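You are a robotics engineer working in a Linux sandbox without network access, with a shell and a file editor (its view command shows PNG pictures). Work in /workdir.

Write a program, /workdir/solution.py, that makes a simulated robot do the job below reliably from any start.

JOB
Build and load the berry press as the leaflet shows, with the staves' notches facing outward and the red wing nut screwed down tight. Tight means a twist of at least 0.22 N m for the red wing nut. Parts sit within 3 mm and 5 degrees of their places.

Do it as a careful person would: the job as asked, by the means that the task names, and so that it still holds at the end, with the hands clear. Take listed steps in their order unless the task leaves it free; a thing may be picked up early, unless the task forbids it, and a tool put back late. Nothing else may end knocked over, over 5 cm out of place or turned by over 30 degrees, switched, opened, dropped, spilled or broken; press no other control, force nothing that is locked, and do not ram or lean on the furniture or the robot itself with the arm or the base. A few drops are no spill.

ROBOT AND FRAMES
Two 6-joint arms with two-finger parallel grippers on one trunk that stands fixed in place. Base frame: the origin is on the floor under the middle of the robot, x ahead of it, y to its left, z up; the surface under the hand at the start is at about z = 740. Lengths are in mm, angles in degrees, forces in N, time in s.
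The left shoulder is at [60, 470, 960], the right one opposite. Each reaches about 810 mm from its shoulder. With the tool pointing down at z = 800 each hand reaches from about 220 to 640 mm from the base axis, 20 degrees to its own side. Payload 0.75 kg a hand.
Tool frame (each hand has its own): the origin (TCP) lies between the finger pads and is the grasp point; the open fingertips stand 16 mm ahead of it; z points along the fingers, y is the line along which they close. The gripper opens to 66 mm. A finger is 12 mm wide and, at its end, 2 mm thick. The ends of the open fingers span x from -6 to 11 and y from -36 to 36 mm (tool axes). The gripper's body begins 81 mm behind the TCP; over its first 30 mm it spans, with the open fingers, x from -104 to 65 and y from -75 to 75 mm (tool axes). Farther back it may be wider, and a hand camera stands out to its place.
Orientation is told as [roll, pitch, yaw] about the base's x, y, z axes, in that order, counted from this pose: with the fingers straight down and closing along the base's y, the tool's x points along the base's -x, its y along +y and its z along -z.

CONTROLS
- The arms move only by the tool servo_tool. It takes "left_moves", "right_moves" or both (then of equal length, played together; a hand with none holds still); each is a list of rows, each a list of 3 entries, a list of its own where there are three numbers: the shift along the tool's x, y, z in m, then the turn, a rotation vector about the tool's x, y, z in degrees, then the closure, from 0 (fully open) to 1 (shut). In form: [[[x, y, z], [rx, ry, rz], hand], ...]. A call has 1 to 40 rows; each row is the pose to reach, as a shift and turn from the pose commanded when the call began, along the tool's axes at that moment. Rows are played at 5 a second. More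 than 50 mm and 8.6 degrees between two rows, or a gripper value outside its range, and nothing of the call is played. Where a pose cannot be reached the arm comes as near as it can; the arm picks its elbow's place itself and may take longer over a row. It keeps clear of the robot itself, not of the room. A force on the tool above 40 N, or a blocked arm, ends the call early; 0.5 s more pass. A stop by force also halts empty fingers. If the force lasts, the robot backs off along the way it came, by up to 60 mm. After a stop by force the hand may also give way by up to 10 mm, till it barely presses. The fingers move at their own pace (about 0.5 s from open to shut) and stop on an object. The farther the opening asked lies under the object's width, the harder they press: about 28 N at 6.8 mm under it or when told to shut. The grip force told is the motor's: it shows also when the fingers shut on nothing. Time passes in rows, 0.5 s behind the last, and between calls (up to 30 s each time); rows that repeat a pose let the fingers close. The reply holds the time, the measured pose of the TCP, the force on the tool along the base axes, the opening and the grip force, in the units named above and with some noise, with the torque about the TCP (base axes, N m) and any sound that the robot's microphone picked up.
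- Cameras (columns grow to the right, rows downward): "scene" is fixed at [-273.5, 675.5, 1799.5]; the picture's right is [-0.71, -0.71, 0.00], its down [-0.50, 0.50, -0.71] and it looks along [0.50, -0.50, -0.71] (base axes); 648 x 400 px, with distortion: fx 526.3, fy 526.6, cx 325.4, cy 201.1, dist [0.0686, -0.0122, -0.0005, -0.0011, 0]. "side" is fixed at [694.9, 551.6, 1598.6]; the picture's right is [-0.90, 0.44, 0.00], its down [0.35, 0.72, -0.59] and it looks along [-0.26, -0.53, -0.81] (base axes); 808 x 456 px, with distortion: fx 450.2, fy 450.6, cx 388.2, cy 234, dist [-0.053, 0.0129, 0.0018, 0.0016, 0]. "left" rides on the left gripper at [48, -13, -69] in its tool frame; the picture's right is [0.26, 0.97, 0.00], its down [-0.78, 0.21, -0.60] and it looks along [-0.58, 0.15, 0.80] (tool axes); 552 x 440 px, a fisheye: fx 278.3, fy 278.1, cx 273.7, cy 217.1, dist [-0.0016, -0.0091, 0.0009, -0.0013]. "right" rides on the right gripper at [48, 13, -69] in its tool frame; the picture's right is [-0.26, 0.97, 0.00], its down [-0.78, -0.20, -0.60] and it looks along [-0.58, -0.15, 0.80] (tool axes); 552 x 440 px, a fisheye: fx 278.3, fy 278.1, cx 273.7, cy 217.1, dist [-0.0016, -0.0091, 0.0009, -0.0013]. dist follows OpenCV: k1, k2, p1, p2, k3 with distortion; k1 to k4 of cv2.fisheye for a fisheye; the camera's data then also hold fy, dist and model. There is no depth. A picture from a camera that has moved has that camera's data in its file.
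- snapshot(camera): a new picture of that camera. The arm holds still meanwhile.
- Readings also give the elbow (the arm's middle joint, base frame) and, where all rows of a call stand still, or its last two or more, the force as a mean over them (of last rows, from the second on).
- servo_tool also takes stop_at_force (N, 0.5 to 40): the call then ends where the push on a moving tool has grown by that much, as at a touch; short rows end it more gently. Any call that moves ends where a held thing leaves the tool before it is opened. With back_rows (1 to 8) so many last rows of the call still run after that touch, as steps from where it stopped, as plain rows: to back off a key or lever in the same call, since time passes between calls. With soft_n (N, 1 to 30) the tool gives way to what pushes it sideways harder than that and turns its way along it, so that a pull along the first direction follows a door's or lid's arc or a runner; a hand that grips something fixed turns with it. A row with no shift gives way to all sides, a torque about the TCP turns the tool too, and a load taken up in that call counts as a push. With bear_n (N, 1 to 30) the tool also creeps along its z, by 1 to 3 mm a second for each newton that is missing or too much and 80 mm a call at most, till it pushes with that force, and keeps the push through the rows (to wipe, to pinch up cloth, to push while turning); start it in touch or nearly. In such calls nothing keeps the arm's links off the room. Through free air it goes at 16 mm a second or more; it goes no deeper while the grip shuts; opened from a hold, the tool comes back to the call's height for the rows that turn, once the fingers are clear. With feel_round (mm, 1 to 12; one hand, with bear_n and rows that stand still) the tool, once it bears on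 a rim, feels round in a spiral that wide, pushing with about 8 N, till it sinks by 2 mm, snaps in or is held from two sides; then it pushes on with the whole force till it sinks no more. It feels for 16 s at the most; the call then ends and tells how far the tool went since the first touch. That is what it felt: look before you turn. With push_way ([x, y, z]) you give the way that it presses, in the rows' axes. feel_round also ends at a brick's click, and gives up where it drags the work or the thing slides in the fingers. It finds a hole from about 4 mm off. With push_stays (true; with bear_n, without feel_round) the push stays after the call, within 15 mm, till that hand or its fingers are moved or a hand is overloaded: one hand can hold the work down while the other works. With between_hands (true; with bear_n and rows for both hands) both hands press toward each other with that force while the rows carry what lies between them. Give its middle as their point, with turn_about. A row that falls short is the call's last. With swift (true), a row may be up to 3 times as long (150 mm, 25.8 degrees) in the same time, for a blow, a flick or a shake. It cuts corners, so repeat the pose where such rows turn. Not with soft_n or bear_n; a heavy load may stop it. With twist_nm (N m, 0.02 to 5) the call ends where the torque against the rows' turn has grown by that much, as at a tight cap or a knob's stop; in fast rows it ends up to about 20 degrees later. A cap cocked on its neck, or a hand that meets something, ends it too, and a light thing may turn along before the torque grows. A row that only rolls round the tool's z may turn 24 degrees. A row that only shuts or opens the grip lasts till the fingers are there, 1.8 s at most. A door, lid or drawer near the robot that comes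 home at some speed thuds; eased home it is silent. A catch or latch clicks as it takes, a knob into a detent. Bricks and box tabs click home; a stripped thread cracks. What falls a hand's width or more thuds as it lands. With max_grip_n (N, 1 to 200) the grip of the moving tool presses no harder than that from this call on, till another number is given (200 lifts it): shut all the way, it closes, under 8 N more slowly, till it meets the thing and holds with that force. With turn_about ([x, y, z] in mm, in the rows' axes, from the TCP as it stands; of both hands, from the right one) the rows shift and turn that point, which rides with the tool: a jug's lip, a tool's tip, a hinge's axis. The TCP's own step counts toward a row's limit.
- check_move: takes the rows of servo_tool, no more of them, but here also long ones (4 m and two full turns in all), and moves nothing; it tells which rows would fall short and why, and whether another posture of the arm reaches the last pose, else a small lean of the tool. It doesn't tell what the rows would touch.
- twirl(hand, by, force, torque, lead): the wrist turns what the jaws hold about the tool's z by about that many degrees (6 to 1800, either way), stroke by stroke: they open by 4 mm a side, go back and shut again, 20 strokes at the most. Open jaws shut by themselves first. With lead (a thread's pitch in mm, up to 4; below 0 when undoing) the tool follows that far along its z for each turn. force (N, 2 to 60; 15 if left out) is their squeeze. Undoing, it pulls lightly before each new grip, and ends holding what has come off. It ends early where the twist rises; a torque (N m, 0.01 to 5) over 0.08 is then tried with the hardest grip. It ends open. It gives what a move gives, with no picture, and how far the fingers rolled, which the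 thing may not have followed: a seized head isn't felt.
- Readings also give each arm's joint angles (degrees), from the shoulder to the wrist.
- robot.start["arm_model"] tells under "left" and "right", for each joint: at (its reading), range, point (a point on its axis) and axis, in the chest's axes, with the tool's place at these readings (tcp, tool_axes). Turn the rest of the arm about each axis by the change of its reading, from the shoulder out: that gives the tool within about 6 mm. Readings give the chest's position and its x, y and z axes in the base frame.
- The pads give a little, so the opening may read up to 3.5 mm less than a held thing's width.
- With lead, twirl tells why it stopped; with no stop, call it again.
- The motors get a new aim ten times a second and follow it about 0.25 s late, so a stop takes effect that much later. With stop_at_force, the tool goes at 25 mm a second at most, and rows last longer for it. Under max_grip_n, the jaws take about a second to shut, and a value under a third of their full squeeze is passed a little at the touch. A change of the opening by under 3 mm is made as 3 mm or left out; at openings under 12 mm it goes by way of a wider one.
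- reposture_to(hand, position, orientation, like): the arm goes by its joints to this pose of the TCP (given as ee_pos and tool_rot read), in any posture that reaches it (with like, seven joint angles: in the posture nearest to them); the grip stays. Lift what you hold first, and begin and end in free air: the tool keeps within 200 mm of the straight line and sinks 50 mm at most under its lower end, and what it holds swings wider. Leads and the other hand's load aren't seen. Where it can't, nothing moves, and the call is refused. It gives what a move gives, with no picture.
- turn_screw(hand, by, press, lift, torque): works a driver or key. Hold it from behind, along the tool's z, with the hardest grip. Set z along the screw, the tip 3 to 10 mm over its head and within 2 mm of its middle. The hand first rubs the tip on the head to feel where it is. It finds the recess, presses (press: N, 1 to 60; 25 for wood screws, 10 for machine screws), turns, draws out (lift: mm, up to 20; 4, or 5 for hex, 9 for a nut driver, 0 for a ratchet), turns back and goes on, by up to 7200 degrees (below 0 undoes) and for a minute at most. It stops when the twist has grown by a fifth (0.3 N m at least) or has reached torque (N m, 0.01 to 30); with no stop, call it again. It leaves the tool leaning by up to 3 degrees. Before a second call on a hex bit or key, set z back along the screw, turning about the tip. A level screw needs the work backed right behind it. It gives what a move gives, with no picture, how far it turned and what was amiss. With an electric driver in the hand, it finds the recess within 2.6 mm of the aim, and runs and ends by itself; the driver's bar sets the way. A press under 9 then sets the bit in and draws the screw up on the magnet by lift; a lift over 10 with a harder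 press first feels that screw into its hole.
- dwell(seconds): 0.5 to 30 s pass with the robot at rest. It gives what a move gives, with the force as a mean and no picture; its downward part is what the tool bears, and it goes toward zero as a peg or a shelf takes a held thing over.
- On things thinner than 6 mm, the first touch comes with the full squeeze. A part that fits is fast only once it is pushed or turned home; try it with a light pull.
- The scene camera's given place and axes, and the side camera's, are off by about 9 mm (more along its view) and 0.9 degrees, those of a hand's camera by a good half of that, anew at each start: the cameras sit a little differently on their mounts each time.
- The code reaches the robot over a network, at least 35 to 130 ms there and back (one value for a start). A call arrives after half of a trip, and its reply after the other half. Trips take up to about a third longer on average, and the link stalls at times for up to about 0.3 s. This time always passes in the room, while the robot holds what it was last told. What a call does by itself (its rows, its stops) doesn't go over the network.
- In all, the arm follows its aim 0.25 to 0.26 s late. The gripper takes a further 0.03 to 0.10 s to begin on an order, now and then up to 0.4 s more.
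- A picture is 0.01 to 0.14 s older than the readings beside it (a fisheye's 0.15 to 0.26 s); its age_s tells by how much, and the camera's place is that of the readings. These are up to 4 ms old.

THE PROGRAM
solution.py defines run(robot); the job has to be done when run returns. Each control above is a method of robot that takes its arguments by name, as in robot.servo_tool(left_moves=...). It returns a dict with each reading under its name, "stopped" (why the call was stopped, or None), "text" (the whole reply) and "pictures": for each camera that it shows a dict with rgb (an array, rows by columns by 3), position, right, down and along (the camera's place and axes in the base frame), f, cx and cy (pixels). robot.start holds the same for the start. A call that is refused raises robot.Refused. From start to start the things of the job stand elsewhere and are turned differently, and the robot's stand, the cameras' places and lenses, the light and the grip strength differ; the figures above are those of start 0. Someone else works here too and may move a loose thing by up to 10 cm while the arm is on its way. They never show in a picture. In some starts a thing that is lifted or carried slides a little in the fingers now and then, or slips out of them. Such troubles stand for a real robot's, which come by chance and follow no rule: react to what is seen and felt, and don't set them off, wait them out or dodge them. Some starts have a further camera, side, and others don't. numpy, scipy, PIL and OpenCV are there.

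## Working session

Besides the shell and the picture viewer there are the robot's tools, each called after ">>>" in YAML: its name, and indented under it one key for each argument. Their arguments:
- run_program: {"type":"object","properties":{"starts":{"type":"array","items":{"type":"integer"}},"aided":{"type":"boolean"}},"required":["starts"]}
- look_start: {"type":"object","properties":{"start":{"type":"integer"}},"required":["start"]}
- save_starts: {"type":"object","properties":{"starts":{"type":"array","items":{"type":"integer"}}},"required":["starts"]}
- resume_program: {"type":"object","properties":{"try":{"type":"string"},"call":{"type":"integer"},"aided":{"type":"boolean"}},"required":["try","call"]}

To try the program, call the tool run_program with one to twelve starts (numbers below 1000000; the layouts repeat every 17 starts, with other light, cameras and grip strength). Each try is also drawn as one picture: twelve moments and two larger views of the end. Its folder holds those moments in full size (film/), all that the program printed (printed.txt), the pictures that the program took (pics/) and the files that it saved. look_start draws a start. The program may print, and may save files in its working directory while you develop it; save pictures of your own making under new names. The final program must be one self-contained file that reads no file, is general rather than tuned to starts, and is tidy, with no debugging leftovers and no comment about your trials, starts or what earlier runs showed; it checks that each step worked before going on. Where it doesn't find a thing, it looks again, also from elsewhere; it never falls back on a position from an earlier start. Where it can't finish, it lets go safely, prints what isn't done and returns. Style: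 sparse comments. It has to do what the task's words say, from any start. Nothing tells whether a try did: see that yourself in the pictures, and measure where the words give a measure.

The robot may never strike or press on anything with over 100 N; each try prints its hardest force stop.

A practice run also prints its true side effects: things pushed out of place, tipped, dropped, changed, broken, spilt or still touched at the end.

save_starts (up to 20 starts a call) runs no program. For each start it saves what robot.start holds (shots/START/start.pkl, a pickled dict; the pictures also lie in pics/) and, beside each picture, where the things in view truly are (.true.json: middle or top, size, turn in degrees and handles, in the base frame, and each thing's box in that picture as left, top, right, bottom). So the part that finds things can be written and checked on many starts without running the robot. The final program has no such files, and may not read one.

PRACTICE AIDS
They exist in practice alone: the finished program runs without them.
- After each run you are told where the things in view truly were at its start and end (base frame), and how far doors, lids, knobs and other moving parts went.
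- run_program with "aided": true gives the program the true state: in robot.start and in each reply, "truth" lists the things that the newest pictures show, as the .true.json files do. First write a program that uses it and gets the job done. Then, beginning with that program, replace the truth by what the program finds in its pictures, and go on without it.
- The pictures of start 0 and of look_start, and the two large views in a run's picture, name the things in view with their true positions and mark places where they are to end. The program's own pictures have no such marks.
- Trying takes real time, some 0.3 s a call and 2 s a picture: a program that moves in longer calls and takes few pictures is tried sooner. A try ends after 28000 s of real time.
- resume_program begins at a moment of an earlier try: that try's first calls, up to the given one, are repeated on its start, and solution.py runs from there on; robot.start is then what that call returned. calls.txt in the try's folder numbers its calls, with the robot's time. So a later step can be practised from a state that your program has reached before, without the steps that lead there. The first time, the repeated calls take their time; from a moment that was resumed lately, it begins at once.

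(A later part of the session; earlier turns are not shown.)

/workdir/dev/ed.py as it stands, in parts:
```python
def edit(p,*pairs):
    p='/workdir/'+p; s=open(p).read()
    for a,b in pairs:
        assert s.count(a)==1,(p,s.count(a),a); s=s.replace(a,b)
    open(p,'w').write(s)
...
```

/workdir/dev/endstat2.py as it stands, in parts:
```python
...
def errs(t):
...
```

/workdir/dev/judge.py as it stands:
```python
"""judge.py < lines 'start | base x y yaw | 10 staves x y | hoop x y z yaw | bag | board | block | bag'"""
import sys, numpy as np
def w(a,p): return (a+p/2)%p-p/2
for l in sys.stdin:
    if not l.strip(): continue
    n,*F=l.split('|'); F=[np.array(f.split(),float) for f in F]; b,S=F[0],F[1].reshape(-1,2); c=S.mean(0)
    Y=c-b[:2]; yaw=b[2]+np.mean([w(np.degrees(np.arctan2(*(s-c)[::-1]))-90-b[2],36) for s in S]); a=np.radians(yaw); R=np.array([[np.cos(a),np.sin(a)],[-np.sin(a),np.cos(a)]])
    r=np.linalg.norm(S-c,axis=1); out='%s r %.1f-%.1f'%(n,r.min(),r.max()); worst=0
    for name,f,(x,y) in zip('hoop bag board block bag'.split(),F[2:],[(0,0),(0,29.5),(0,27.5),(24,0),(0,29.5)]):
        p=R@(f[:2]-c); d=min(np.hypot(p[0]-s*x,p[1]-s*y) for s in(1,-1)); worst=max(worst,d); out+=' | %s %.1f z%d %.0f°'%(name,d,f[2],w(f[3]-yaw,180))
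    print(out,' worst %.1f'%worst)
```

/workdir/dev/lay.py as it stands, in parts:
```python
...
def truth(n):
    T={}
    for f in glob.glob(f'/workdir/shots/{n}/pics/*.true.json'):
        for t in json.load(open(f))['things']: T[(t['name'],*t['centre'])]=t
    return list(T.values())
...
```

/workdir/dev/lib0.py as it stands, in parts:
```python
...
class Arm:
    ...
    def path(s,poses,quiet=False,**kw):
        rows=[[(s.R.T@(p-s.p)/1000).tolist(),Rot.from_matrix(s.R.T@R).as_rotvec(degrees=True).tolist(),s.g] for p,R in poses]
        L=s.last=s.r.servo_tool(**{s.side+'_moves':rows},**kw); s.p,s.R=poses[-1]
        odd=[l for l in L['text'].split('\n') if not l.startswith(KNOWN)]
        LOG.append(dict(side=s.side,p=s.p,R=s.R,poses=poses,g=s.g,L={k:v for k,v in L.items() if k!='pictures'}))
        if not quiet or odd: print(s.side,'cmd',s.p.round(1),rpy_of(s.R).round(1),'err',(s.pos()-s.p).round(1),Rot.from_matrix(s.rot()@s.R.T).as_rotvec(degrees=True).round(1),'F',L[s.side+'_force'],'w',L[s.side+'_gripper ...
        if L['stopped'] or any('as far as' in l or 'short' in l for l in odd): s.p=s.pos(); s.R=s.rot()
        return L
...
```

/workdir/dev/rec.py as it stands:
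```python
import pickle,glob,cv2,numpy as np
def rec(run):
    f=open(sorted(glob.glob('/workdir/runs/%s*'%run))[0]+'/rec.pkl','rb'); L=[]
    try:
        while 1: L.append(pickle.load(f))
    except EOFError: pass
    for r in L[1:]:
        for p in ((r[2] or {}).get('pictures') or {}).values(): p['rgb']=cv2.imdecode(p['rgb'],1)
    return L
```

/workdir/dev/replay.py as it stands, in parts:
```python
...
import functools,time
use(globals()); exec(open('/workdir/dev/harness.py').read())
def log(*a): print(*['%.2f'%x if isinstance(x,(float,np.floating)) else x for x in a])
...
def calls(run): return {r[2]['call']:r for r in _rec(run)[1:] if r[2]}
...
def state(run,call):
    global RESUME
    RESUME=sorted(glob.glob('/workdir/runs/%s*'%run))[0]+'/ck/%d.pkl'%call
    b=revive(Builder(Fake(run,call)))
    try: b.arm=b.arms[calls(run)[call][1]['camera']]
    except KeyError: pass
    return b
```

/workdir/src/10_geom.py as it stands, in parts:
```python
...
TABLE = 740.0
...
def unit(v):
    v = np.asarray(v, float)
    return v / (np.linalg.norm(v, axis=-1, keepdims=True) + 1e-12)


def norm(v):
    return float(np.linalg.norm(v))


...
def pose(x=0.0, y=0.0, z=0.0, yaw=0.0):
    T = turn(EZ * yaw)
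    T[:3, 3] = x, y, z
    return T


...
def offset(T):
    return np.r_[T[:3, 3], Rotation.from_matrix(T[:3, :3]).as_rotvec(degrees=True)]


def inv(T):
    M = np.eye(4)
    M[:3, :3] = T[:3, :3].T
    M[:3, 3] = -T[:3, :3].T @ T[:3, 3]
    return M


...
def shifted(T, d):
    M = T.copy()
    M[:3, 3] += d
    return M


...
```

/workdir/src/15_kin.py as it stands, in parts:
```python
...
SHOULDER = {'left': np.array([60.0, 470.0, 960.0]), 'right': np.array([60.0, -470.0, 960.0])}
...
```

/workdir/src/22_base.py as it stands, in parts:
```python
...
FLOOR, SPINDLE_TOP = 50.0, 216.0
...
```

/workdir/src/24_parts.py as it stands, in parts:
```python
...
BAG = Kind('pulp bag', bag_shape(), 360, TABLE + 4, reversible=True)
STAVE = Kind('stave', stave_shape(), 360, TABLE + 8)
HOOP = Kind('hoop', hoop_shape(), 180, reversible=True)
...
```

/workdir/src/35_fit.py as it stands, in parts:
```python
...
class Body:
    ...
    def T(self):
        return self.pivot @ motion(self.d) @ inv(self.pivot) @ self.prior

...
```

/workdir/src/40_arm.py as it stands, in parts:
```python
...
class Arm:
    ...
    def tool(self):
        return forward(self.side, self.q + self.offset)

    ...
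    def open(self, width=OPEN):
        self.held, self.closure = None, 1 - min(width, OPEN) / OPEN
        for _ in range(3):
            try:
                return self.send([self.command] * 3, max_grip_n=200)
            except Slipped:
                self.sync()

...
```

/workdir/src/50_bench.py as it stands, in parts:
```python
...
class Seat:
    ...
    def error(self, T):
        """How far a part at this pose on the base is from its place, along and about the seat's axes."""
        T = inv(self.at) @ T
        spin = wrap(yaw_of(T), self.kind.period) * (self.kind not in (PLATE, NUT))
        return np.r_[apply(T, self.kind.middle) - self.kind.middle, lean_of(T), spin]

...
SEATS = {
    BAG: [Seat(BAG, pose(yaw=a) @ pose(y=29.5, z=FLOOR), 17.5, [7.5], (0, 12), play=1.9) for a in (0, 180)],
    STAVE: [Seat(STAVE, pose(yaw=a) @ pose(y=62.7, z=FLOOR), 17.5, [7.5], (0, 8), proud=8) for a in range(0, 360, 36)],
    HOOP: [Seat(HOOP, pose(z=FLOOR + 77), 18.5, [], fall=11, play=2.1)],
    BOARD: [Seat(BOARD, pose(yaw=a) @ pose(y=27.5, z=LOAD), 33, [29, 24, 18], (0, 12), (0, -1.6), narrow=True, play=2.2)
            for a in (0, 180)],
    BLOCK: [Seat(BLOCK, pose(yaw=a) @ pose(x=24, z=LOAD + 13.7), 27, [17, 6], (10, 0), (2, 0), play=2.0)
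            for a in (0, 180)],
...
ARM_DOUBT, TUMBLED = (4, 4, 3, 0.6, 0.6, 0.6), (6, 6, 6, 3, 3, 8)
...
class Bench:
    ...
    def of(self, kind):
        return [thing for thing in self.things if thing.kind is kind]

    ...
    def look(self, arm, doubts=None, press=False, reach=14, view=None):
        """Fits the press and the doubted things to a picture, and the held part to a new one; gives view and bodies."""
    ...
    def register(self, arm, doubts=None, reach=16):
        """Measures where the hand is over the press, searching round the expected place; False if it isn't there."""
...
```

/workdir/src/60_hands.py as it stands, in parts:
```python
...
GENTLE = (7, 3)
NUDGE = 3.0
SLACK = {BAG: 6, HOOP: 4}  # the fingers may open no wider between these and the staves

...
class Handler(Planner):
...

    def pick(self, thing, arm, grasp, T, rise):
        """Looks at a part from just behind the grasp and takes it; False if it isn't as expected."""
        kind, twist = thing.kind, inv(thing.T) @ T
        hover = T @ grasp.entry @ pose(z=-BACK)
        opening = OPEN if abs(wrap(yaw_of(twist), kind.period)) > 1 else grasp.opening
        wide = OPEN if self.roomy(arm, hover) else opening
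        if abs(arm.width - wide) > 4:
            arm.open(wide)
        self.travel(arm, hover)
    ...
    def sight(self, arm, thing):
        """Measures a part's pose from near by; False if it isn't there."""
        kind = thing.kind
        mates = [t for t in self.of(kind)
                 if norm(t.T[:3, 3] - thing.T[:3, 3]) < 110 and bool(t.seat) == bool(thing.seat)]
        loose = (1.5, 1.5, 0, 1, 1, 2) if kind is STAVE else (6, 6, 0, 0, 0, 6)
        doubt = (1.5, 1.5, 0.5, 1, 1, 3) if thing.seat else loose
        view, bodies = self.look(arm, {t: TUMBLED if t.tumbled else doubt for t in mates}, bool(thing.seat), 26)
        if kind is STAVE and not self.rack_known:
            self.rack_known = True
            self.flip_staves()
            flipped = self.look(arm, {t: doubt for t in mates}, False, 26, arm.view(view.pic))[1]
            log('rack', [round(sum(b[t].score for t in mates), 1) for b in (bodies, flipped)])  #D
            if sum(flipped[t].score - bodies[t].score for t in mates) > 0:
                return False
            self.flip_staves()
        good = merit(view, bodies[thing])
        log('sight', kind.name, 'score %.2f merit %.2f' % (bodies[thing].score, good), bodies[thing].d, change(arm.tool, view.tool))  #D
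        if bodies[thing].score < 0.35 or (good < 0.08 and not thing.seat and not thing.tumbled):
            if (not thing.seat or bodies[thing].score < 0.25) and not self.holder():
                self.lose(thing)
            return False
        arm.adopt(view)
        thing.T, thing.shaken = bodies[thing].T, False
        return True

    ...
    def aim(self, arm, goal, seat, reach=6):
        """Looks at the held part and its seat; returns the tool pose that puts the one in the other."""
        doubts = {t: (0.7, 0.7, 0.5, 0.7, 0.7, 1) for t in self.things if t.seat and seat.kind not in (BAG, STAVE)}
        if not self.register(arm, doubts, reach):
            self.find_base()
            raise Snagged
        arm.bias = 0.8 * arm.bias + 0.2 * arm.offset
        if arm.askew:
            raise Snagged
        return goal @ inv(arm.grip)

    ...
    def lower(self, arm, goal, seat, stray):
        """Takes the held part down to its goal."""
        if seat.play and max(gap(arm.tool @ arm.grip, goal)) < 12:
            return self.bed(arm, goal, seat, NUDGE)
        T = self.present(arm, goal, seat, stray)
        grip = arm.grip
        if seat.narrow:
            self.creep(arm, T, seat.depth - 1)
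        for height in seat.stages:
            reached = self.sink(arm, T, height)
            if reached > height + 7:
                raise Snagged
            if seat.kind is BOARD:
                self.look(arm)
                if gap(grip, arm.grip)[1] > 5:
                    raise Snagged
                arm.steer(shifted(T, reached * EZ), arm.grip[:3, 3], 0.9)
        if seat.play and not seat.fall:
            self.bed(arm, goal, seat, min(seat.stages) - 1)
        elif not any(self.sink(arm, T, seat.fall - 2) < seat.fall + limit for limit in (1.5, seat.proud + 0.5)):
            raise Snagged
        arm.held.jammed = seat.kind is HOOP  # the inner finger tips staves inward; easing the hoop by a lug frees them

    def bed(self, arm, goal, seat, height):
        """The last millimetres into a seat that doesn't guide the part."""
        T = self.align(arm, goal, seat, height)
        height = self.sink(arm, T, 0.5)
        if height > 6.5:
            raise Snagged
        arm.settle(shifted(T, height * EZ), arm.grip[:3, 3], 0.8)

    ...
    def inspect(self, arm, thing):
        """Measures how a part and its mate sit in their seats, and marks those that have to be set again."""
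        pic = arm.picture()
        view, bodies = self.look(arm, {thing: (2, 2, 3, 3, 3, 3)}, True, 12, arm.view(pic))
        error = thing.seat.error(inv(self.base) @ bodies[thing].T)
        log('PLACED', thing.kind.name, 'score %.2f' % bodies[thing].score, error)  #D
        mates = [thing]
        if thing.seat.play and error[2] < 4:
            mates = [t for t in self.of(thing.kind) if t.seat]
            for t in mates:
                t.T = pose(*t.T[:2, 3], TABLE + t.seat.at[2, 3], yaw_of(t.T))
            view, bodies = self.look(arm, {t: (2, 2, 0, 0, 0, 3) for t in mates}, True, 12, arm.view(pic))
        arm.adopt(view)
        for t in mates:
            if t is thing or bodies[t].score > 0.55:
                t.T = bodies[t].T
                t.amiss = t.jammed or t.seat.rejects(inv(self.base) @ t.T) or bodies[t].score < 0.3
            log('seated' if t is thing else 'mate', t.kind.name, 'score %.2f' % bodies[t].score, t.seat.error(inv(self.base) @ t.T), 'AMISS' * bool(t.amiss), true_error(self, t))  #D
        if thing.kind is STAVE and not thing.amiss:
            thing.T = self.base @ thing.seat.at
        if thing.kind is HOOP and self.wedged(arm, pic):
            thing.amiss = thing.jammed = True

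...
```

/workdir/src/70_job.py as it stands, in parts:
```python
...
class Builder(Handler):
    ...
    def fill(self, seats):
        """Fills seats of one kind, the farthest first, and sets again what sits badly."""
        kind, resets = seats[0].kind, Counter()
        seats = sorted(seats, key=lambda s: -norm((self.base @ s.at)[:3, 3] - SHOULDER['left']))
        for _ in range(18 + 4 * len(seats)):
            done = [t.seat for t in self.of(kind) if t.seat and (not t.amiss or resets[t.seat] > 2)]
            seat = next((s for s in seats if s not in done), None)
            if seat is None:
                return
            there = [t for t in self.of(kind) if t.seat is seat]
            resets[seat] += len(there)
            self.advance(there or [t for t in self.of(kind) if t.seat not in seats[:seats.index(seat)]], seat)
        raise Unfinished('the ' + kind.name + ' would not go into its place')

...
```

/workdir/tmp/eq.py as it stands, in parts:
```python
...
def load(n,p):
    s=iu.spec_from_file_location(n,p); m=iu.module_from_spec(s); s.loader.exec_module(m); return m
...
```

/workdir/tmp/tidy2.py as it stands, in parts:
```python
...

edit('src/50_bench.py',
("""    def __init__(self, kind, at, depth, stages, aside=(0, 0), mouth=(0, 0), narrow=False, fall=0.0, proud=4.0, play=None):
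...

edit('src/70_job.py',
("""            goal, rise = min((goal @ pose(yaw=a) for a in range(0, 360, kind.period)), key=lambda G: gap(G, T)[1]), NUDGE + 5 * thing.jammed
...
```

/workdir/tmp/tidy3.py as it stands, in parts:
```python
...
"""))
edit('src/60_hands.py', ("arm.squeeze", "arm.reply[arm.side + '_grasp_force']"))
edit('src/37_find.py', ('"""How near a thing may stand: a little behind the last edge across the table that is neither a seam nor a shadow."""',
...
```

```bash
cd /workdir && awk -F'[][ ]' '$2>=240 && $2<=272' runs/036_start91/log.txt | grep -v "  fit\|settled\|arrived" | sed 's/  */ /g' | cut -c1-150; echo;  awk -F'[][ ]' '$2>=314 && $2<=346' runs/036_start96/log.txt | grep -v "  fit\|settled\|arrived" | sed 's/  */ /g' | cut -c1-150
```

```text
[242 427] sight stave score 0.71 merit 0.43 [ 0.3 0.7 0. 1.2 -0.5 -1.1] [ 4.2 -1.8 2. -0. -0.6 0.2]
[248 436] gripped 7.30 8.60 32.00 [ 0.6 0.1 -2.2 0.2 -0.2 -0. ]
[251 443] grip 0.72 0.73 [ 0.1 -0. -0.1 -0.2 0.4 -0.2]
[251 443] aim 0.71 [-0. 0.3 -0.7 0.1 0. 0. ]
[254 447] grip 0.75 0.76 [ 0.1 0. -0.1 -0. 0. -0. ]
[254 447] aim 0.74 [ 0.4 -0.1 0.5 -0. 0.1 0. ]
[254 447] gate [-0.5 0. -0.1 0.5 -0. -0.1]
[255 449] sunk to 7.50 [ -3.3 4.3 -16.6 1.6 0.5 -0.1] [ 2.2 -2.7 16.2]
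[255 449] SNAGGED (1.9779875686914097, 0.43337516635661644)
[258 454] grip 0.75 0.75 [ 0. 0. -0. -0.3 0.8 -0.2]
[258 454] aim 0.73 [-0.2 0.4 -0.5 -0. -0. -0. ]
[260 456] grip 0.78 0.78 [ 0.1 0. -0. -0.1 -0. -0.1]
[260 456] aim 0.73 [ 0.4 -0.1 0.5 0.1 0. -0. ]
[260 456] gate [-0.5 -0.2 -0.6 0.1 -0.1 0.3]
[261 457] sunk to 7.50 [-0.9 -0.5 -7.6 -0. -0.2 0.4] [ 0.1 -0.3 3.8]
[262 459] sunk to -2.00 [-0.5 -0.7 0.9 0. -0.1 0.4] [ 2.7 -2.8 7.3]
[266 463] PLACED stave score 0.67 [ 0.8 0.3 0.7 0.9 -0.2]
[266 463] seated stave score 0.67 [ 0.8 0.3 0.7 0.9 -0.2] 
[266 463] plan stave 3 cost 2.0 19 [29, 28, 34]
[266 463] move left 0 lean 0 [509.5 398.5 748. ] [374.7 156.6 790. ] True
[269 471] sight stave score 0.72 merit 0.50 [ 0.4 -0.2 -0. -0.4 0.4 0.1] [ 3.7 -1.4 4.1 -0. -0.3 0.2]

[314 535] PLACED stave score 0.64 [-0. -0.1 1.4 0.8 0.6]
[314 535] seated stave score 0.64 [-0. -0.1 1.4 0.8 0.6] 
[314 535] plan stave 9 cost 2.3 15 [36]
[314 535] move left 13 lean 12 [603.7 315.1 748. ] [366.3 158. 790. ] True
[317 540] sight stave score 0.72 merit 0.38 [ 0.3 0.8 -0. -0.2 -0.1 0.5] [ 6. -0.7 0.3 -0.1 -0.2 -0. ]
[322 548] gripped 7.30 8.60 33.20 [ 0.1 -0.2 1.5 0.1 -0.2 -0.2]
[325 555] grip 0.71 0.76 [ 1.6 0.3 -0.8 -0.8 0.7 -1.3]
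[325 555] aim 0.48 [-0.6 0.4 -0. -0.2 0.2 0. ]
[328 558] grip 0.71 0.71 [ 0.4 -0.1 -0.2 0. 0.2 -0.1]
[328 558] aim 0.57 [-0.5 -0.1 -0.1 0.1 -0.1 -0.1]
[328 558] gate [ 0. 0.5 2.4 -0. 0.2 -0. ]
[329 560] sunk to 7.50 [ -3.2 5.1 -17.3 1. 1. -0.3] [-0.9 1.7 16.6]
[329 560] SNAGGED (2.6965622226096517, 1.7624138002593974)
[332 565] grip 0.74 0.74 [-0.1 0. 0.2 -0. 1. 0. ]
[332 565] aim 0.53 [ 0.1 0.6 1.2 -0.1 0.1 0.1]
[338 571] grip 0.72 0.72 [ 0.4 -0. -0.1 0. 0.2 -0.1]
[338 571] aim 0.56 [-0.7 -0.5 -1.1 0.1 -0.1 -0.1]
[338 571] gate [-0.5 0.7 0.1 -0.2 0.3 0.1]
[339 573] sunk to 7.50 [-1.2 -0.5 -6.8 -0.2 0.4 0.2] [-1. 1. 1.5]
[340 574] sunk to -2.00 [-1.5 0.2 0.4 -0.2 0.2 0.2] [0. 0.2 8.4]
[344 578] PLACED stave score 0.69 [ 0.1 0.2 0.7 0.7 -1.2]
[344 578] seated stave score 0.69 [ 0.1 0.2 0.7 0.7 -1.2] 
[344 578] MARK stave real 819
[344 578] plan hoop 0 cost 1.6 70 [54]
[344 578] move left 25 lean 0 [343. 379.6 740. ] [419.8 125.3 867. ] True
```

```bash
cd /workdir && python3 - <<'EOF'
import sys; sys.path.insert(0,'/workdir/dev')
from ed import edit
edit('src/60_hands.py',
("""    def pick(self, thing, arm, grasp, T, rise):""", """    def landmarks(self, wanted):
        \"\"\"The seated parts and the doubt about each; they help to place the camera where they hide the base.\"\"\"
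        return {t: (0.7, 0.7, 0.5, 0.7, 0.7, 1) for t in self.things if t.seat and wanted}

    def pick(self, thing, arm, grasp, T, rise):"""),
("""        view, bodies = self.look(arm, {t: TUMBLED if t.tumbled else doubt for t in mates}, bool(thing.seat), 26)
""", """        doubts = self.landmarks(kind is HOOP and thing.seat) | {t: TUMBLED if t.tumbled else doubt for t in mates}
        view, bodies = self.look(arm, doubts, bool(thing.seat), 26)
"""),
("""        doubts = {t: (0.7, 0.7, 0.5, 0.7, 0.7, 1) for t in self.things if t.seat and seat.kind not in (BAG, STAVE)}
        if not self.register(arm, doubts, reach):
""", """        if not self.register(arm, self.landmarks(seat.kind not in (BAG, STAVE)), reach):
"""),
("""            view, bodies = self.look(arm, {t: (2, 2, 0, 0, 0, 3) for t in mates}, True, 12, arm.view(pic))
""", """            doubts = self.landmarks(thing.kind is HOOP) | {t: (2, 2, 0, 0, 0, 3) for t in mates}
            view, bodies = self.look(arm, doubts, True, 12, arm.view(pic))
"""))
EOF
cat > dev/bias4.py <<'EOF'
from replay import *
import replay,re
from endstat2 import errs
replay.log=lambda *a:None
for d in sorted(sum([glob.glob('/workdir/runs/%s*'%a) for a in sys.argv[1:]],[])):
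    run=os.path.basename(d); R=dict(pickle.load(open(d+'/truth.pkl','rb'))) if os.path.exists(d+'/truth.pkl') else {}
    for l in open(d+'/log.txt'):
        m=re.match(r'\[(\d+) \d+\] sight hoop',l)
        if not m: continue
        c=int(m[1]); res=[]
        for use in (0,1):
            b=state(run,c); h,=b.of(HOOP)
            if not h.seat: break
            if not use: b.landmarks=lambda w:{}
            h.T[2,3]=TABLE+h.seat.at[2,3]; h.jammed=False
            b.sight(b.arm,h); res.append(b.base[:2,:2]@h.seat.error(inv(b.base)@h.T)[:2])
        if res:
            e=errs(R[c]) if c in R else None
            print(run[4:],c,*res,'true',e and e.get('hoop',[[0,0]])[0][:2])
    calls.cache_clear()
EOF
cd dev && python3 bias4.py 027 028 036_start90 036_start92 036_start97
```

```text
start54 395 [-2.   1.1] [-2.   1.1] true [-2.1  1.1]
start54 547 [ 0.9 -0.1] [0.7 0.3] true [-0.2  1. ]
start55 460 [-0.6  1.2] [-1.7  1.6] true [-1.6  1.5]
start56 571 [-1.3  1.5] [-1.3  1.2] true [-1.   1.9]
start57 676 [-0.7  1.8] [-0.8  1.5] true [-0.2  2.4]
start58 555 [-2.4 -0.6] [-2.  -1.3] true [-1.6 -0.8]
start59 361 [-1.9  1.2] [-1.9  1.5] true [-1.8  1.9]
start59 486 [-1.2 -0.5] [-1.2 -0.8] true [-1.  -0.1]
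start60 455 [1.7 0.9] [1.1 1.6] true [1.9 1.6]
start60 477 [-1.3  1.7] [-1.3  1.5] true [-0.9  1.5]
start61 458 [-2.4  0.1] [-2.2  0.2] true [-2.7  0.6]
start61 575 [ 0.1 -0.7] [ 0.2 -0.3] true [ 0.2 -0.6]
start62 624 [-0.3  1. ] [-0.5  0.9] true [-1.5  1.6]
start63 673 [-1.5  1.2] [-1.6  0.6] true [-1.2  0.6]
start64 422 [-0.2  1.7] [-0.2  1.7] true [-0.3  1.5]
start64 579 [-1.4  1.7] [-1.   1.7] true [-1.   1.4]
start64 601 [-1.9 -0. ] [-1.6  0. ] true [-2.   0.6]
start64 621 [-1.7  0.9] [-1.3  0.8] true [-1.   1.6]
start67 454 [0. 1.] [0.  1.6] true [0.3 2.1]
start90 296 [-2.2  1.9] [-2.3  2.2] true None
start90 433 [-0.4  2. ] [-0.5  1.6] true None
start92 362 [ 0.9 -0.4] [ 0.8 -0.6] true None
start92 379 [-1.3  1.7] [-1.3  1.5] true None
start92 460 [-1.4  1.7] [-1.3  1.3] true None
start97 385 [-1.1  0.3] [-1.4  0.8] true None
start97 547 [-0.2  1. ] [-0.3  1. ] true None
```

```bash
cd /workdir && awk -F'[][ ]' '$2>=355 && $2<=397' runs/036_start92/log.txt | grep -v "  fit\|arrived" | sed 's/  */ /g' | cut -c1-130; for s in 90 91 93 94 95 96 97 98 99; do echo -n "$s: "; grep "seated hoop\|fine after all hoop" runs/036_start$s/log.txt | sed 's/  */ /g; s/.*hoop//; s/score//' | cut -c1-60 | tr '\n' '|'; echo; done
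```

```text
[355 619] sunk to 9 [-0.2 0.3 -8.8 0.2 0.2 0.2] [ 1.3 -1.8 1.3]
[360 625] PLACED hoop score 0.56 [ 0.9 1.6 -2.7 1.5 -1. ]
[360 625] seated hoop score 0.56 [ 1.5 1.1 -0. 0. -0.7] AMISS 
[360 625] leans [-0. -0.1 -0.3 0.4 0.6 -0.5 0.9 0.4 0.2]
[360 625] plan hoop 0 cost 7.7 119 [24]
[360 625] move left 61 lean 0 [304.7 36. 867. ] [303.3 37.3 867. ] True
[362 630] sight hoop score 0.49 merit 0.20 [ 0.9 0.4 -0.6 -0.3 -0.4 0.6] [-0.2 0.4 -0.5 -0.3 -0. 0.1]
[363 632] settled [ 0.1 -1.1 0.8 -0. -0. 0.1]
[364 634] settled [ 0.1 -0.4 0.2 -0. -0. 0.1]
[365 635] gripped 21.60 21 32.90 [-0. 0.5 -0.4 0. 0. -0.1]
[368 639] settled [ 0.3 -0.1 0.2 -0.9 -0.2 -0.1]
[369 639] grip 0.33 0.39 [ 0.7 0.3 -2.9 0.4 0.2 0.1]
[369 639] aim 0.65 [-0.1 -0.8 0.4 0.2 -0. 0.2]
[369 639] gate [-0.5 1.2 3.2 -1.2 0.2 -0.3]
[370 640] settled [-0.1 -0.4 -0.1 -0. -0.1 -0.2]
[371 640] grip 0.33 0.40 [ 0.7 -0. -1. 0.4 1.3 -0.1]
[371 640] aim 0.65 [-0.2 0.6 0.2 -0.2 -0.1 -0.1]
[371 640] gate [ 0.3 -0.4 2.4 -1.2 0.1 -0. ]
[372 642] sunk to 0.50 [ 0.4 -0.6 -0.7 -1.2 0.1 -0. ] [ 6.4 -10.9 -5.5]
[372 642] settled [ 0.4 -0.6 0. -1.2 0.1 -0. ]
[377 649] PLACED hoop score 0.51 [ 0.2 0.5 -2.9 0.4 -0.8]
[377 649] seated hoop score 0.48 [-2.1 -0.7 -0. 0. -0.1] AMISS 
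[377 649] leans [ 0.2 0.9 0.2 0.2 0.3 -0.2 0.1 0.3 -0.7 -0.4]
[377 649] plan hoop 0 cost 7.7 119 [24]
[377 649] move left 61 lean 0 [302.3 39.2 867. ] [303.3 37.3 867. ] True
[379 651] sight hoop score 0.49 merit 0.19 [-0.2 0.2 -0.5 -0.3 -0.3 0.1] [-0.3 0.4 -0.4 -0.3 0. 0.2]
[379 651] fine after all hoop [-1.8 -0.9 -0.5 0.5 -0. ] 
[379 651] MARK hoop real 889
[379 651] plan half board 0 cost 5.9 22 [78, 105]
[379 651] move right 14 lean 24 [ 420.9 -511.5 740. ] [330.4 42.3 852. ] True
[382 658] sight half board score 0.82 merit 0.78 [-1. -0.3 -0. -0. -0. 0. ] [0.5 0.1 0.5 0.3 0.3 0. ]
[384 661] settled [-0.8 0.2 0.4 0. -0.2 0.1]
[385 663] settled [ 0.8 -1. -0.3 0. 0. -0. ]
[386 664] gripped 14.40 15 33.20 [-1.3 0.7 -0.5 0. 0.1 0.1]
[389 674] grip 0.68 0.69 [-0.8 -0.1 0.3 -0.2 0.6 0.2]
[389 674] aim 0.64 [-0.2 -0.9 0.5 0.2 -0.2 -0.1]
[393 680] settled [ 0.2 -0.3 0.5 -0.1 0. -0. ]
[394 680] grip 0.68 0.67 [ 0. -0.1 0.2 -0.1 -0.4 0. ]
[394 680] aim 0.61 [ 0.6 0.3 -0.1 -0. 0.1 0.1]
[394 680] gate [-0.4 -0.4 0.3 0.3 0.1 -0.2]
[395 682] sunk to 32 [ -0.7 0.4 -36. 0.4 0. -0. ] [5.4 8.3 1.5]
[396 684] settled [ 0.3 0. -0.3 0.3 -0.1 -0.1]
[397 685] sunk to 32 [ -0.7 -1.2 -35.7 -0. 0.1 0. ] [4.8 6.7 2.2]
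90:   0.57 [-0.8 -1.9 -0. 0. 0.9] AMISS |  0.51 [-1.3 -0. -0. 0. -0.4] | [-1.7 -0.4 -0.4 0.4 0. ] |
91:   0.59 [ 0.5 -0.1 -0. 0. 0. ] AMISS |  0.50 [-0.9 -0.1 -0. 0. -0.4] | [-0.7 0.1 -0.4 0.1 -0.5] |
93:   0.58 [-0.5 0.4 -0. 0. 0. ] AMISS |  0.51 [-0.4 -0.8 -0. 0. -0.4] | [-0.3 -0.9 -0.2 0.5 -0.7] |
94:   0.46 [ 1.8 -2.7 -0. 0. -2.5] AMISS |  0.50 [-0.1 0.1 -0. 0. -0.4] | [-0.3 0.1 -0.2 0.3 -0.6] |
95:   0.54 [ 0.2 -0.1 -0. 0. -0.4] AMISS |  0.51 [-1. -0.1 -0. 0. -0.4] | [-0.8 0.1 -0.2 0.3 -0.4] |
96:   0.52 [-0.2 -0.9 -0. 0. 0.1] AMISS |  0.45 [-0.4 -0.2 -0. 0. 0.2] | [-0.3 0.1 -0.1 0.4 0.4] |
97:   0.58 [ 0.3 -0.9 -0. 0. 0.2] AMISS |  0.45 [-1.1 0. -0. 0. -1.9] | [-1. -0.1 -0.1 0.2 -0.2] |
98:   0.50 [-0.3 0.3 -0. 0. -0.1] AMISS |  0.48 [-1.3 -0.2 -0. 0. 0.4] | [-1.1 -0.3 -0.4 0.3 0.7] |
99:   0.60 [ 0.2 -1.4 -0. 0. -1.9] AMISS |  0.51 [-0.9 0. -0. 0. -1. ] | [-1. -0.4 -0.3 0.3 -0. ] |
```

```bash
cd /workdir && cat > dev/bias5.py <<'EOF'
from replay import *
import replay,re
replay.log=lambda *a:None
rows=[]
for d in sorted(sum([glob.glob('/workdir/runs/%s*'%a) for a in sys.argv[1:]],[])):
    run=os.path.basename(d); g=None; gate=None
    for l in open(d+'/log.txt'):
        m=re.match(r'\[(\d+) \d+\] (move \w+ (\d+)|seated hoop|gate)',l)
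        if not m: continue
        if m[3]: g=int(m[3]); continue
        c=int(m[1])
        if m[2]=='gate': gate=c; continue
        b=state(run,c); h,=b.of(HOOP); h.T[2,3]=TABLE+h.seat.at[2,3]; h.jammed=False; u=unit((b.arm.tool[:3,3]-h.T[:3,3])[:2])
        b.wedged=lambda *a:False; b.inspect(b.arm,h); e=(h.T-b.base)[:2,3]
        a=state(run,gate); arm=a.arm; a.look(arm); slid=offset(inv(inv(arm.grasp.T))@arm.grip)
        rows.append((g,e@u,u[0]*e[1]-u[1]*e[0])); print(run[4:],c,g,np.array(rows[-1][1:]),'grip',slid[:3],end=' | ' if len(rows)%2 else '\n')
    calls.cache_clear()
rows=np.array(rows); print()
for name,k in (('lug',rows[:,0]>=50),('ring',rows[:,0]<50)): print(name,k.sum(),rows[k,1:].mean(0),rows[k,1:].std(0))
EOF
cd dev && python3 bias5.py 034 036
```

```text
start80 352 25 [1.  1.4] grip [-0.1 -0.4 -0.4] | start80 371 61 [ 1.6 -0.1] grip [-0.2 -0.9  0.3]
start81 417 25 [ 2.  -0.3] grip [-0.2 -2.1 -1.8] | start81 438 61 [ 1.6 -1.4] grip [-1.3  2.5 -3.5]
start82 384 25 [-0.1 -0.3] grip [-0.4 -0.4  0.2] | start82 406 61 [ 1.2 -1.3] grip [-0.7  2.  -3.7]
start83 399 25 [1.8 2.7] grip [-0.5 -0.9  0.8] | start83 419 61 [0.6 1.3] grip [ 0.2 -0.6 -0.3]
start84 382 25 [ 0.1 -0.6] grip [-0.1 -0.5 -6.4] | start84 406 61 [ 1.3 -1.4] grip [-1.6  0.7 -7.2]
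start84 427 61 [ 1.1 -0.9] grip [-0.9 -0.  -6. ] | start85 363 25 [1. 0.] grip [-0.3  0.3  1. ]
start85 388 61 [2.2 0.9] grip [-1.2  0.4 -8.4] | start85 410 61 [2.  1.1] grip [-0.7  0.3 -5.6]
start86 558 25 [-0.4  0.1] grip [-0.5 -1.1 -1. ] | start86 582 61 [2.2 0.7] grip [-2.1 -0.1 -7.4]
start86 726 61 [2.8 1.3] grip [ -0.9  -0.2 -10.4] | start86 748 61 [1.6 0.8] grip [ -1.6  -0.3 -10.3]
start87 397 25 [0.1 1.1] grip [ 0.2 -1.5 -2.8] | start87 420 61 [ 1.8 -0.1] grip [ 0.5  0.9 -4.4]
start88 548 25 [1.3 1.6] grip [-0.3 -0.7  0.2] | start88 572 61 [2.2 0.8] grip [-1.  -0.  -6.6]
start88 593 61 [2.1 0.3] grip [-0.6 -0.3 -7.8] | start88 614 61 [2.1 1. ] grip [-1.  -0.4 -7.9]
start89 361 25 [0.5 1.8] grip [-0.3 -1.1 -1.3] | start89 378 61 [0.8 0.5] grip [ 0.1 -0.3 -0.7]
start90 294 25 [1.3 2.6] grip [-0.3 -0.6  0.7] | start90 316 61 [2.  0.4] grip [-2.8  0.1 -3.3]
start91 353 25 [0.9 1.2] grip [-0.2 -0.8 -1.2] | start91 368 61 [0.8 0.2] grip [ 0.2 -0.1 -1.1]
start92 360 25 [-0.9 -0.7] grip [-0.2 -0.4  0.4] | start92 377 61 [2.1 0.9] grip [-1.6 -0.4 -5.7]
start93 329 25 [1.6 0.3] grip [-0.4 -0.6  0.5] | start93 347 61 [0.7 1.1] grip [-0.6 -0.5 -2.9]
start94 348 25 [ 1.7 -4. ] grip [-0.2  0.5 -1. ] | start94 366 61 [0.6 0.4] grip [-0.7 -0.2 -5.5]
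start95 431 25 [0.6 0.7] grip [-0.3 -1.6 -1.4] | start95 450 61 [1.4 0.3] grip [-0.4  0.1 -6.9]
start96 364 25 [1.  0.4] grip [ 0.  -0.5 -1.4] | start96 380 61 [0.7 0.4] grip [ 0.2  0.2 -1.7]
start97 383 25 [0.4 1.6] grip [-0.2 -2.1 -1.6] | start97 404 61 [1.9 0.4] grip [-0.1 -0.3 -5.2]
start98 402 0 [ 1.1 -0.8] grip [-0.4  0.1 -0.8] | start98 422 61 [1.4 0.1] grip [-0.8  0.4 -4.7]
start99 361 25 [-0.2  1.6] grip [-0.2 -0.4 -1.3] | start99 385 61 [1.4 0.5] grip [-0.3 -0.5 -5.9]

lug 26 [1.5 0.3] [0.6 0.8]
ring 20 [0.7 0.5] [0.8 1.4]
```

```bash
cd /workdir && python3 - <<'EOF'
import glob,re,numpy as np
np.set_printoptions(precision=1,suppress=True)
first={};nud={}
for d in sorted(sum([glob.glob('runs/%s*/log.txt'%a) for a in ('027','028','030','034','036')],[])):
    isn=False
    for l in open(d):
        m=re.match(r'\[\d+ \d+\] move \w+ \d+ lean \d+ \[(.*?)\] \[(.*?)\] True',l)
        if m: isn=np.linalg.norm(np.array(m[1].split(),float)-np.array(m[2].split(),float))<10
        m=re.match(r'\[\d+ \d+\] seated (pulp bag|half board|block) score \S+ \[(.*?)\]',l)
        if m:
            v=np.array(m[2].split(),float)
            if v[2]<1: (nud if isn else first).setdefault(m[1],[]).append(v[[0,1,4]])
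for name,D in (('first',first),('nudge',nud)):
    for k,v in D.items():
        v=np.array(v); r=np.hypot(v[:,0],v[:,1]); print(name,k,len(v),'mean',v.mean(0),'sd',v.std(0),'share >1.5,1.8,2.1:',[round((r>t).mean(),2) for t in(1.5,1.8,2.1)])
EOF
```

```text
first pulp bag 68 mean [ 0.1 -0.1 -0.1] sd [1.6 1.  1. ] share >1.5,1.8,2.1: [np.float64(0.59), np.float64(0.5), np.float64(0.37)]
first half board 66 mean [-0.1 -0.2 -0. ] sd [0.8 0.7 0.5] share >1.5,1.8,2.1: [np.float64(0.18), np.float64(0.09), np.float64(0.02)]
first block 62 mean [ 0.1  0.  -0.1] sd [1.1 0.8 0.6] share >1.5,1.8,2.1: [np.float64(0.26), np.float64(0.11), np.float64(0.08)]
nudge pulp bag 33 mean [-0.2 -0.2  0.1] sd [1.2 1.1 1. ] share >1.5,1.8,2.1: [np.float64(0.48), np.float64(0.33), np.float64(0.24)]
nudge block 10 mean [ 0.7  0.4 -0.8] sd [1.1 0.5 0.9] share >1.5,1.8,2.1: [np.float64(0.2), np.float64(0.2), np.float64(0.2)]
nudge half board 1 mean [ 1.   0.3 -0.8] sd [0. 0. 0.] share >1.5,1.8,2.1: [np.float64(0.0), np.float64(0.0), np.float64(0.0)]
```

```bash
cd /workdir && cat > dev/bias6.py <<'EOF'
from replay import *
import replay,re
replay.log=lambda *a:None
rows={}
for d in sorted(sum([glob.glob('/workdir/runs/%s*'%a) for a in sys.argv[2:]],[])):
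    run=os.path.basename(d); isn=False
    for l in open(d+'/log.txt'):
        m=re.match(r'\[\d+ \d+\] move \w+ (\d+) lean (\d+) \[(.*?)\] \[(.*?)\] True',l)
        if m: g,lean=int(m[1]),int(m[2]); goal=np.array(m[4].split(),float); isn=norm(np.array(m[3].split(),float)-goal)<10
        m=re.match(r'\[(\d+) \d+\] settled \[(.*?)\]',l)
        if m: st=np.array(m[2].split(),float)
        m=re.match(r'\[(\d+) \d+\] seated '+sys.argv[1]+r' score \S+ \[(.*?)\]',l)
        if not m: continue
        c=int(m[1]); v=np.array(m[2].split(),float); b=state(run,c); t=min((t for t in b.things if t.seat and t.kind.name==sys.argv[1]),key=lambda t:norm(t.T[:3,3]-goal))
        e=(b.base@t.seat.at)[:2,:2]@v[:2]; x=unit(b.arm.tool[:2,0]); r=unit((t.T[:3,3]-SHOULDER[b.arm.side])[:2]); cr=lambda u:u[0]*e[1]-u[1]*e[0]
        if v[2]<1: rows.setdefault(isn,[]).append((lean,*v[:2],e@x,cr(x),e@r,cr(r),*(e+st[:2]))); print(run[9:],c,b.arm.side[0],'N'*isn,np.array(rows[isn][-1]),st[:3])
    calls.cache_clear()
for k,v in rows.items(): v=np.array(v); print(k,len(v),'lean,seat,tool,radial,world-resid',v.mean(0),v.std(0))
EOF
cd dev && python3 bias6.py 'pulp bag' 036 | sed 's/  */ /g'; python3 bias6.py 'block' 034 036 | tail -2;  python3 bias6.py 'half board' 034 036 | tail -2
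```

```text
90 61 l [24. -1. -0.2 -1. -0.2 -0.8 0.7 -0. 0.9] [ 0.1 -0.1 -0.1]
90 83 r [40. 0.1 -0.1 0.1 -0.1 0.1 -0.1 0.7 -0.2] [ 0.6 -0.3 0. ]
91 88 r [24. 0.2 0.2 -0.2 -0.2 -0.1 -0.2 -0.4 -0.8] [-0.5 -0.6 0. ]
91 114 r [24. -1.8 0.3 1.8 -0.3 -1.8 -0. -0.6 -1.3] [ 0.2 0.3 -0.1]
92 94 r [24. 0.8 -0.9 -0.8 0.9 -1.2 0.2 -0.2 -0.4] [ 0.5 0.6 -0. ]
92 117 r [35. -2.2 -1.2 -2.2 -1.2 -1.2 -2.2 0.7 -1.9] [-0.9 0. 0.6]
92 135 l N [12. -0.7 -0.4 -0.7 -0.4 0.8 0.2 1.1 -0.1] [ 0.6 0.5 -0.5]
93 85 l [35. -0.3 -1.3 -0.3 -1.3 -1.2 -0.6 -0.8 0.1] [ 0.5 -0.1 1. ]
93 109 l [40. 1.6 0.5 -1.6 -0.5 -1.5 0.8 -0.5 2. ] [0.1 0.4 0. ]
94 82 l [24. 0.3 -1.7 0.3 -1.7 -1. -1.4 -1.4 -1.5] [ 0.3 -1. -0.9]
94 107 l [24. 0.9 0.2 0.9 0.2 -0.8 0.4 -0.1 1.1] [0.2 0.2 0. ]
95 105 r [24. 3.7 -0.9 -3.7 0.8 -3.7 -1. -0.6 -3.4] [0.5 0.2 0. ]
95 121 r N [24. 0.7 -0.8 -0.7 0.8 -1. 0.4 -0.1 -0.7] [ 0.7 -0. -0. ]
95 161 r [35. -1. -2.6 -1.1 -2.6 0.1 -2.8 2.3 -0.8] [-0.2 0.3 0. ]
95 177 l N [12. -0.9 -1.6 -0.9 -1.6 1.7 0.7 1.5 -0.6] [-0.1 0.4 -0.9]
96 94 l [12. -1.1 -0.7 -1.1 -0.7 -1.3 0.3 -0.8 0.8] [-0. -0.2 0. ]
96 135 l [12. -0.5 -0.2 -0.5 -0.2 0.5 -0.2 0.1 -0.4] [-0.1 0.1 0. ]
97 88 r [24. 1.4 -1.7 -1.4 1.7 -2.1 0.6 -1.8 -1.8] [-0.2 -0.3 0. ]
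97 112 r N [24. 1.6 -0.4 -1.6 0.4 -1.5 -0.6 -0.7 -1.1] [-0.4 0.5 1.9]
97 135 r [35. -1.9 1.1 1.9 -1.1 -2.2 0. -0.8 -2. ] [ 0.2 0. -0.1]
97 150 l N [12. -0.6 0.5 -0.6 0.5 0.2 -0.7 0.2 -0.5] [0.7 0.1 0. ]
98 109 l [35. 0.7 0.3 0.7 0.3 -0.4 -0.7 -1.1 -0.5] [-0.4 -0.2 -0.3]
98 155 l [24. -0.5 -1.6 -0.5 -1.6 0.4 -1.6 -0.9 -1.1] [-0.3 0.5 0.4]
99 89 r [35. 0.4 -0.2 -0.4 0.2 -0.4 -0.1 -0.4 -0.1] [-0.2 0.3 -2.4]
99 114 r [35. -1.1 0.6 1.1 -0.6 -1.3 -0. -0.5 -0.9] [0.1 0.2 0. ]
False 20 lean,seat,tool,radial,world-resid [28.2 -0.1 -0.5 -0.4 -0.4 -1. -0.4 -0.3 -0.6] [8. 1.4 0.9 1.3 1. 1. 0.9 0.9 1.2]
True 5 lean,seat,tool,radial,world-resid [16.8 0. -0.5 -0.9 -0.1 0. -0. 0.4 -0.6] [5.9 1. 0.7 0.4 0.9 1.2 0.6 0.8 0.3]
False 38 lean,seat,tool,radial,world-resid [13.   0.2  0.  -0.7  0.   0.3 -0.2  0.3 -0.2] [13.2  1.   0.8  0.8  0.8  0.9  0.9  0.7  0.9]
True 4 lean,seat,tool,radial,world-resid [ 0.   0.4  0.3 -0.6 -0.5  0.4  0.3 -0.2 -0. ] [0.  0.5 0.6 0.3 0.5 0.5 0.7 0.3 0.4]
99 495 l  [12.   0.2 -0.7  0.7  0.2  0.3  0.7 -0.   0.2] [-0.7 -0.  -0.3]
False 40 lean,seat,tool,radial,world-resid [16.6 -0.1 -0.3  0.1 -0.1  0.   0.  -0.1  0.1] [6.7 0.7 0.7 0.6 0.8 0.9 0.5 0.7 0.6]
```

```bash
cd /workdir && python3 - <<'EOF'
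import sys; sys.path.insert(0,'/workdir/dev')
from ed import edit
edit('src/60_hands.py',
("""            return self.bed(arm, goal, seat, NUDGE)
""", """            ahead = unit((goal - arm.tool)[:3, 3] * [1, 1, 0]) * RECOIL * (seat.kind is HOOP)
            return self.bed(arm, shifted(goal, ahead), seat, NUDGE)
"""),
("NUDGE = 3.0\n", "NUDGE = 3.0  # the lift with which a seated part is set right\nRECOIL = 1.3  # a hoop that droops from one lug comes back toward the hand as it settles\n"))
edit('src/50_bench.py',
("pose(y=29.5, z=FLOOR), 17.5, [7.5], (0, 12), play=1.9)", "pose(y=29.9, z=FLOOR), 17.5, [7.5], (0, 12), play=1.8)"),
("fall=11, play=2.1", "fall=11, play=1.9"), ("narrow=True, play=2.2", "narrow=True, play=2.0"), ("(2, 0), play=2.0", "(2, 0), play=1.7"))
edit('src/70_job.py', ("resets[t.seat] > 2", "resets[t.seat] > 3"))
EOF
python3 build.py && python3 dev/names.py
```

```text
2658 lines
undefined ['.__dict__', '.passed']
unused ['persistent_id', 'persistent_load', 'reducer_override']
```

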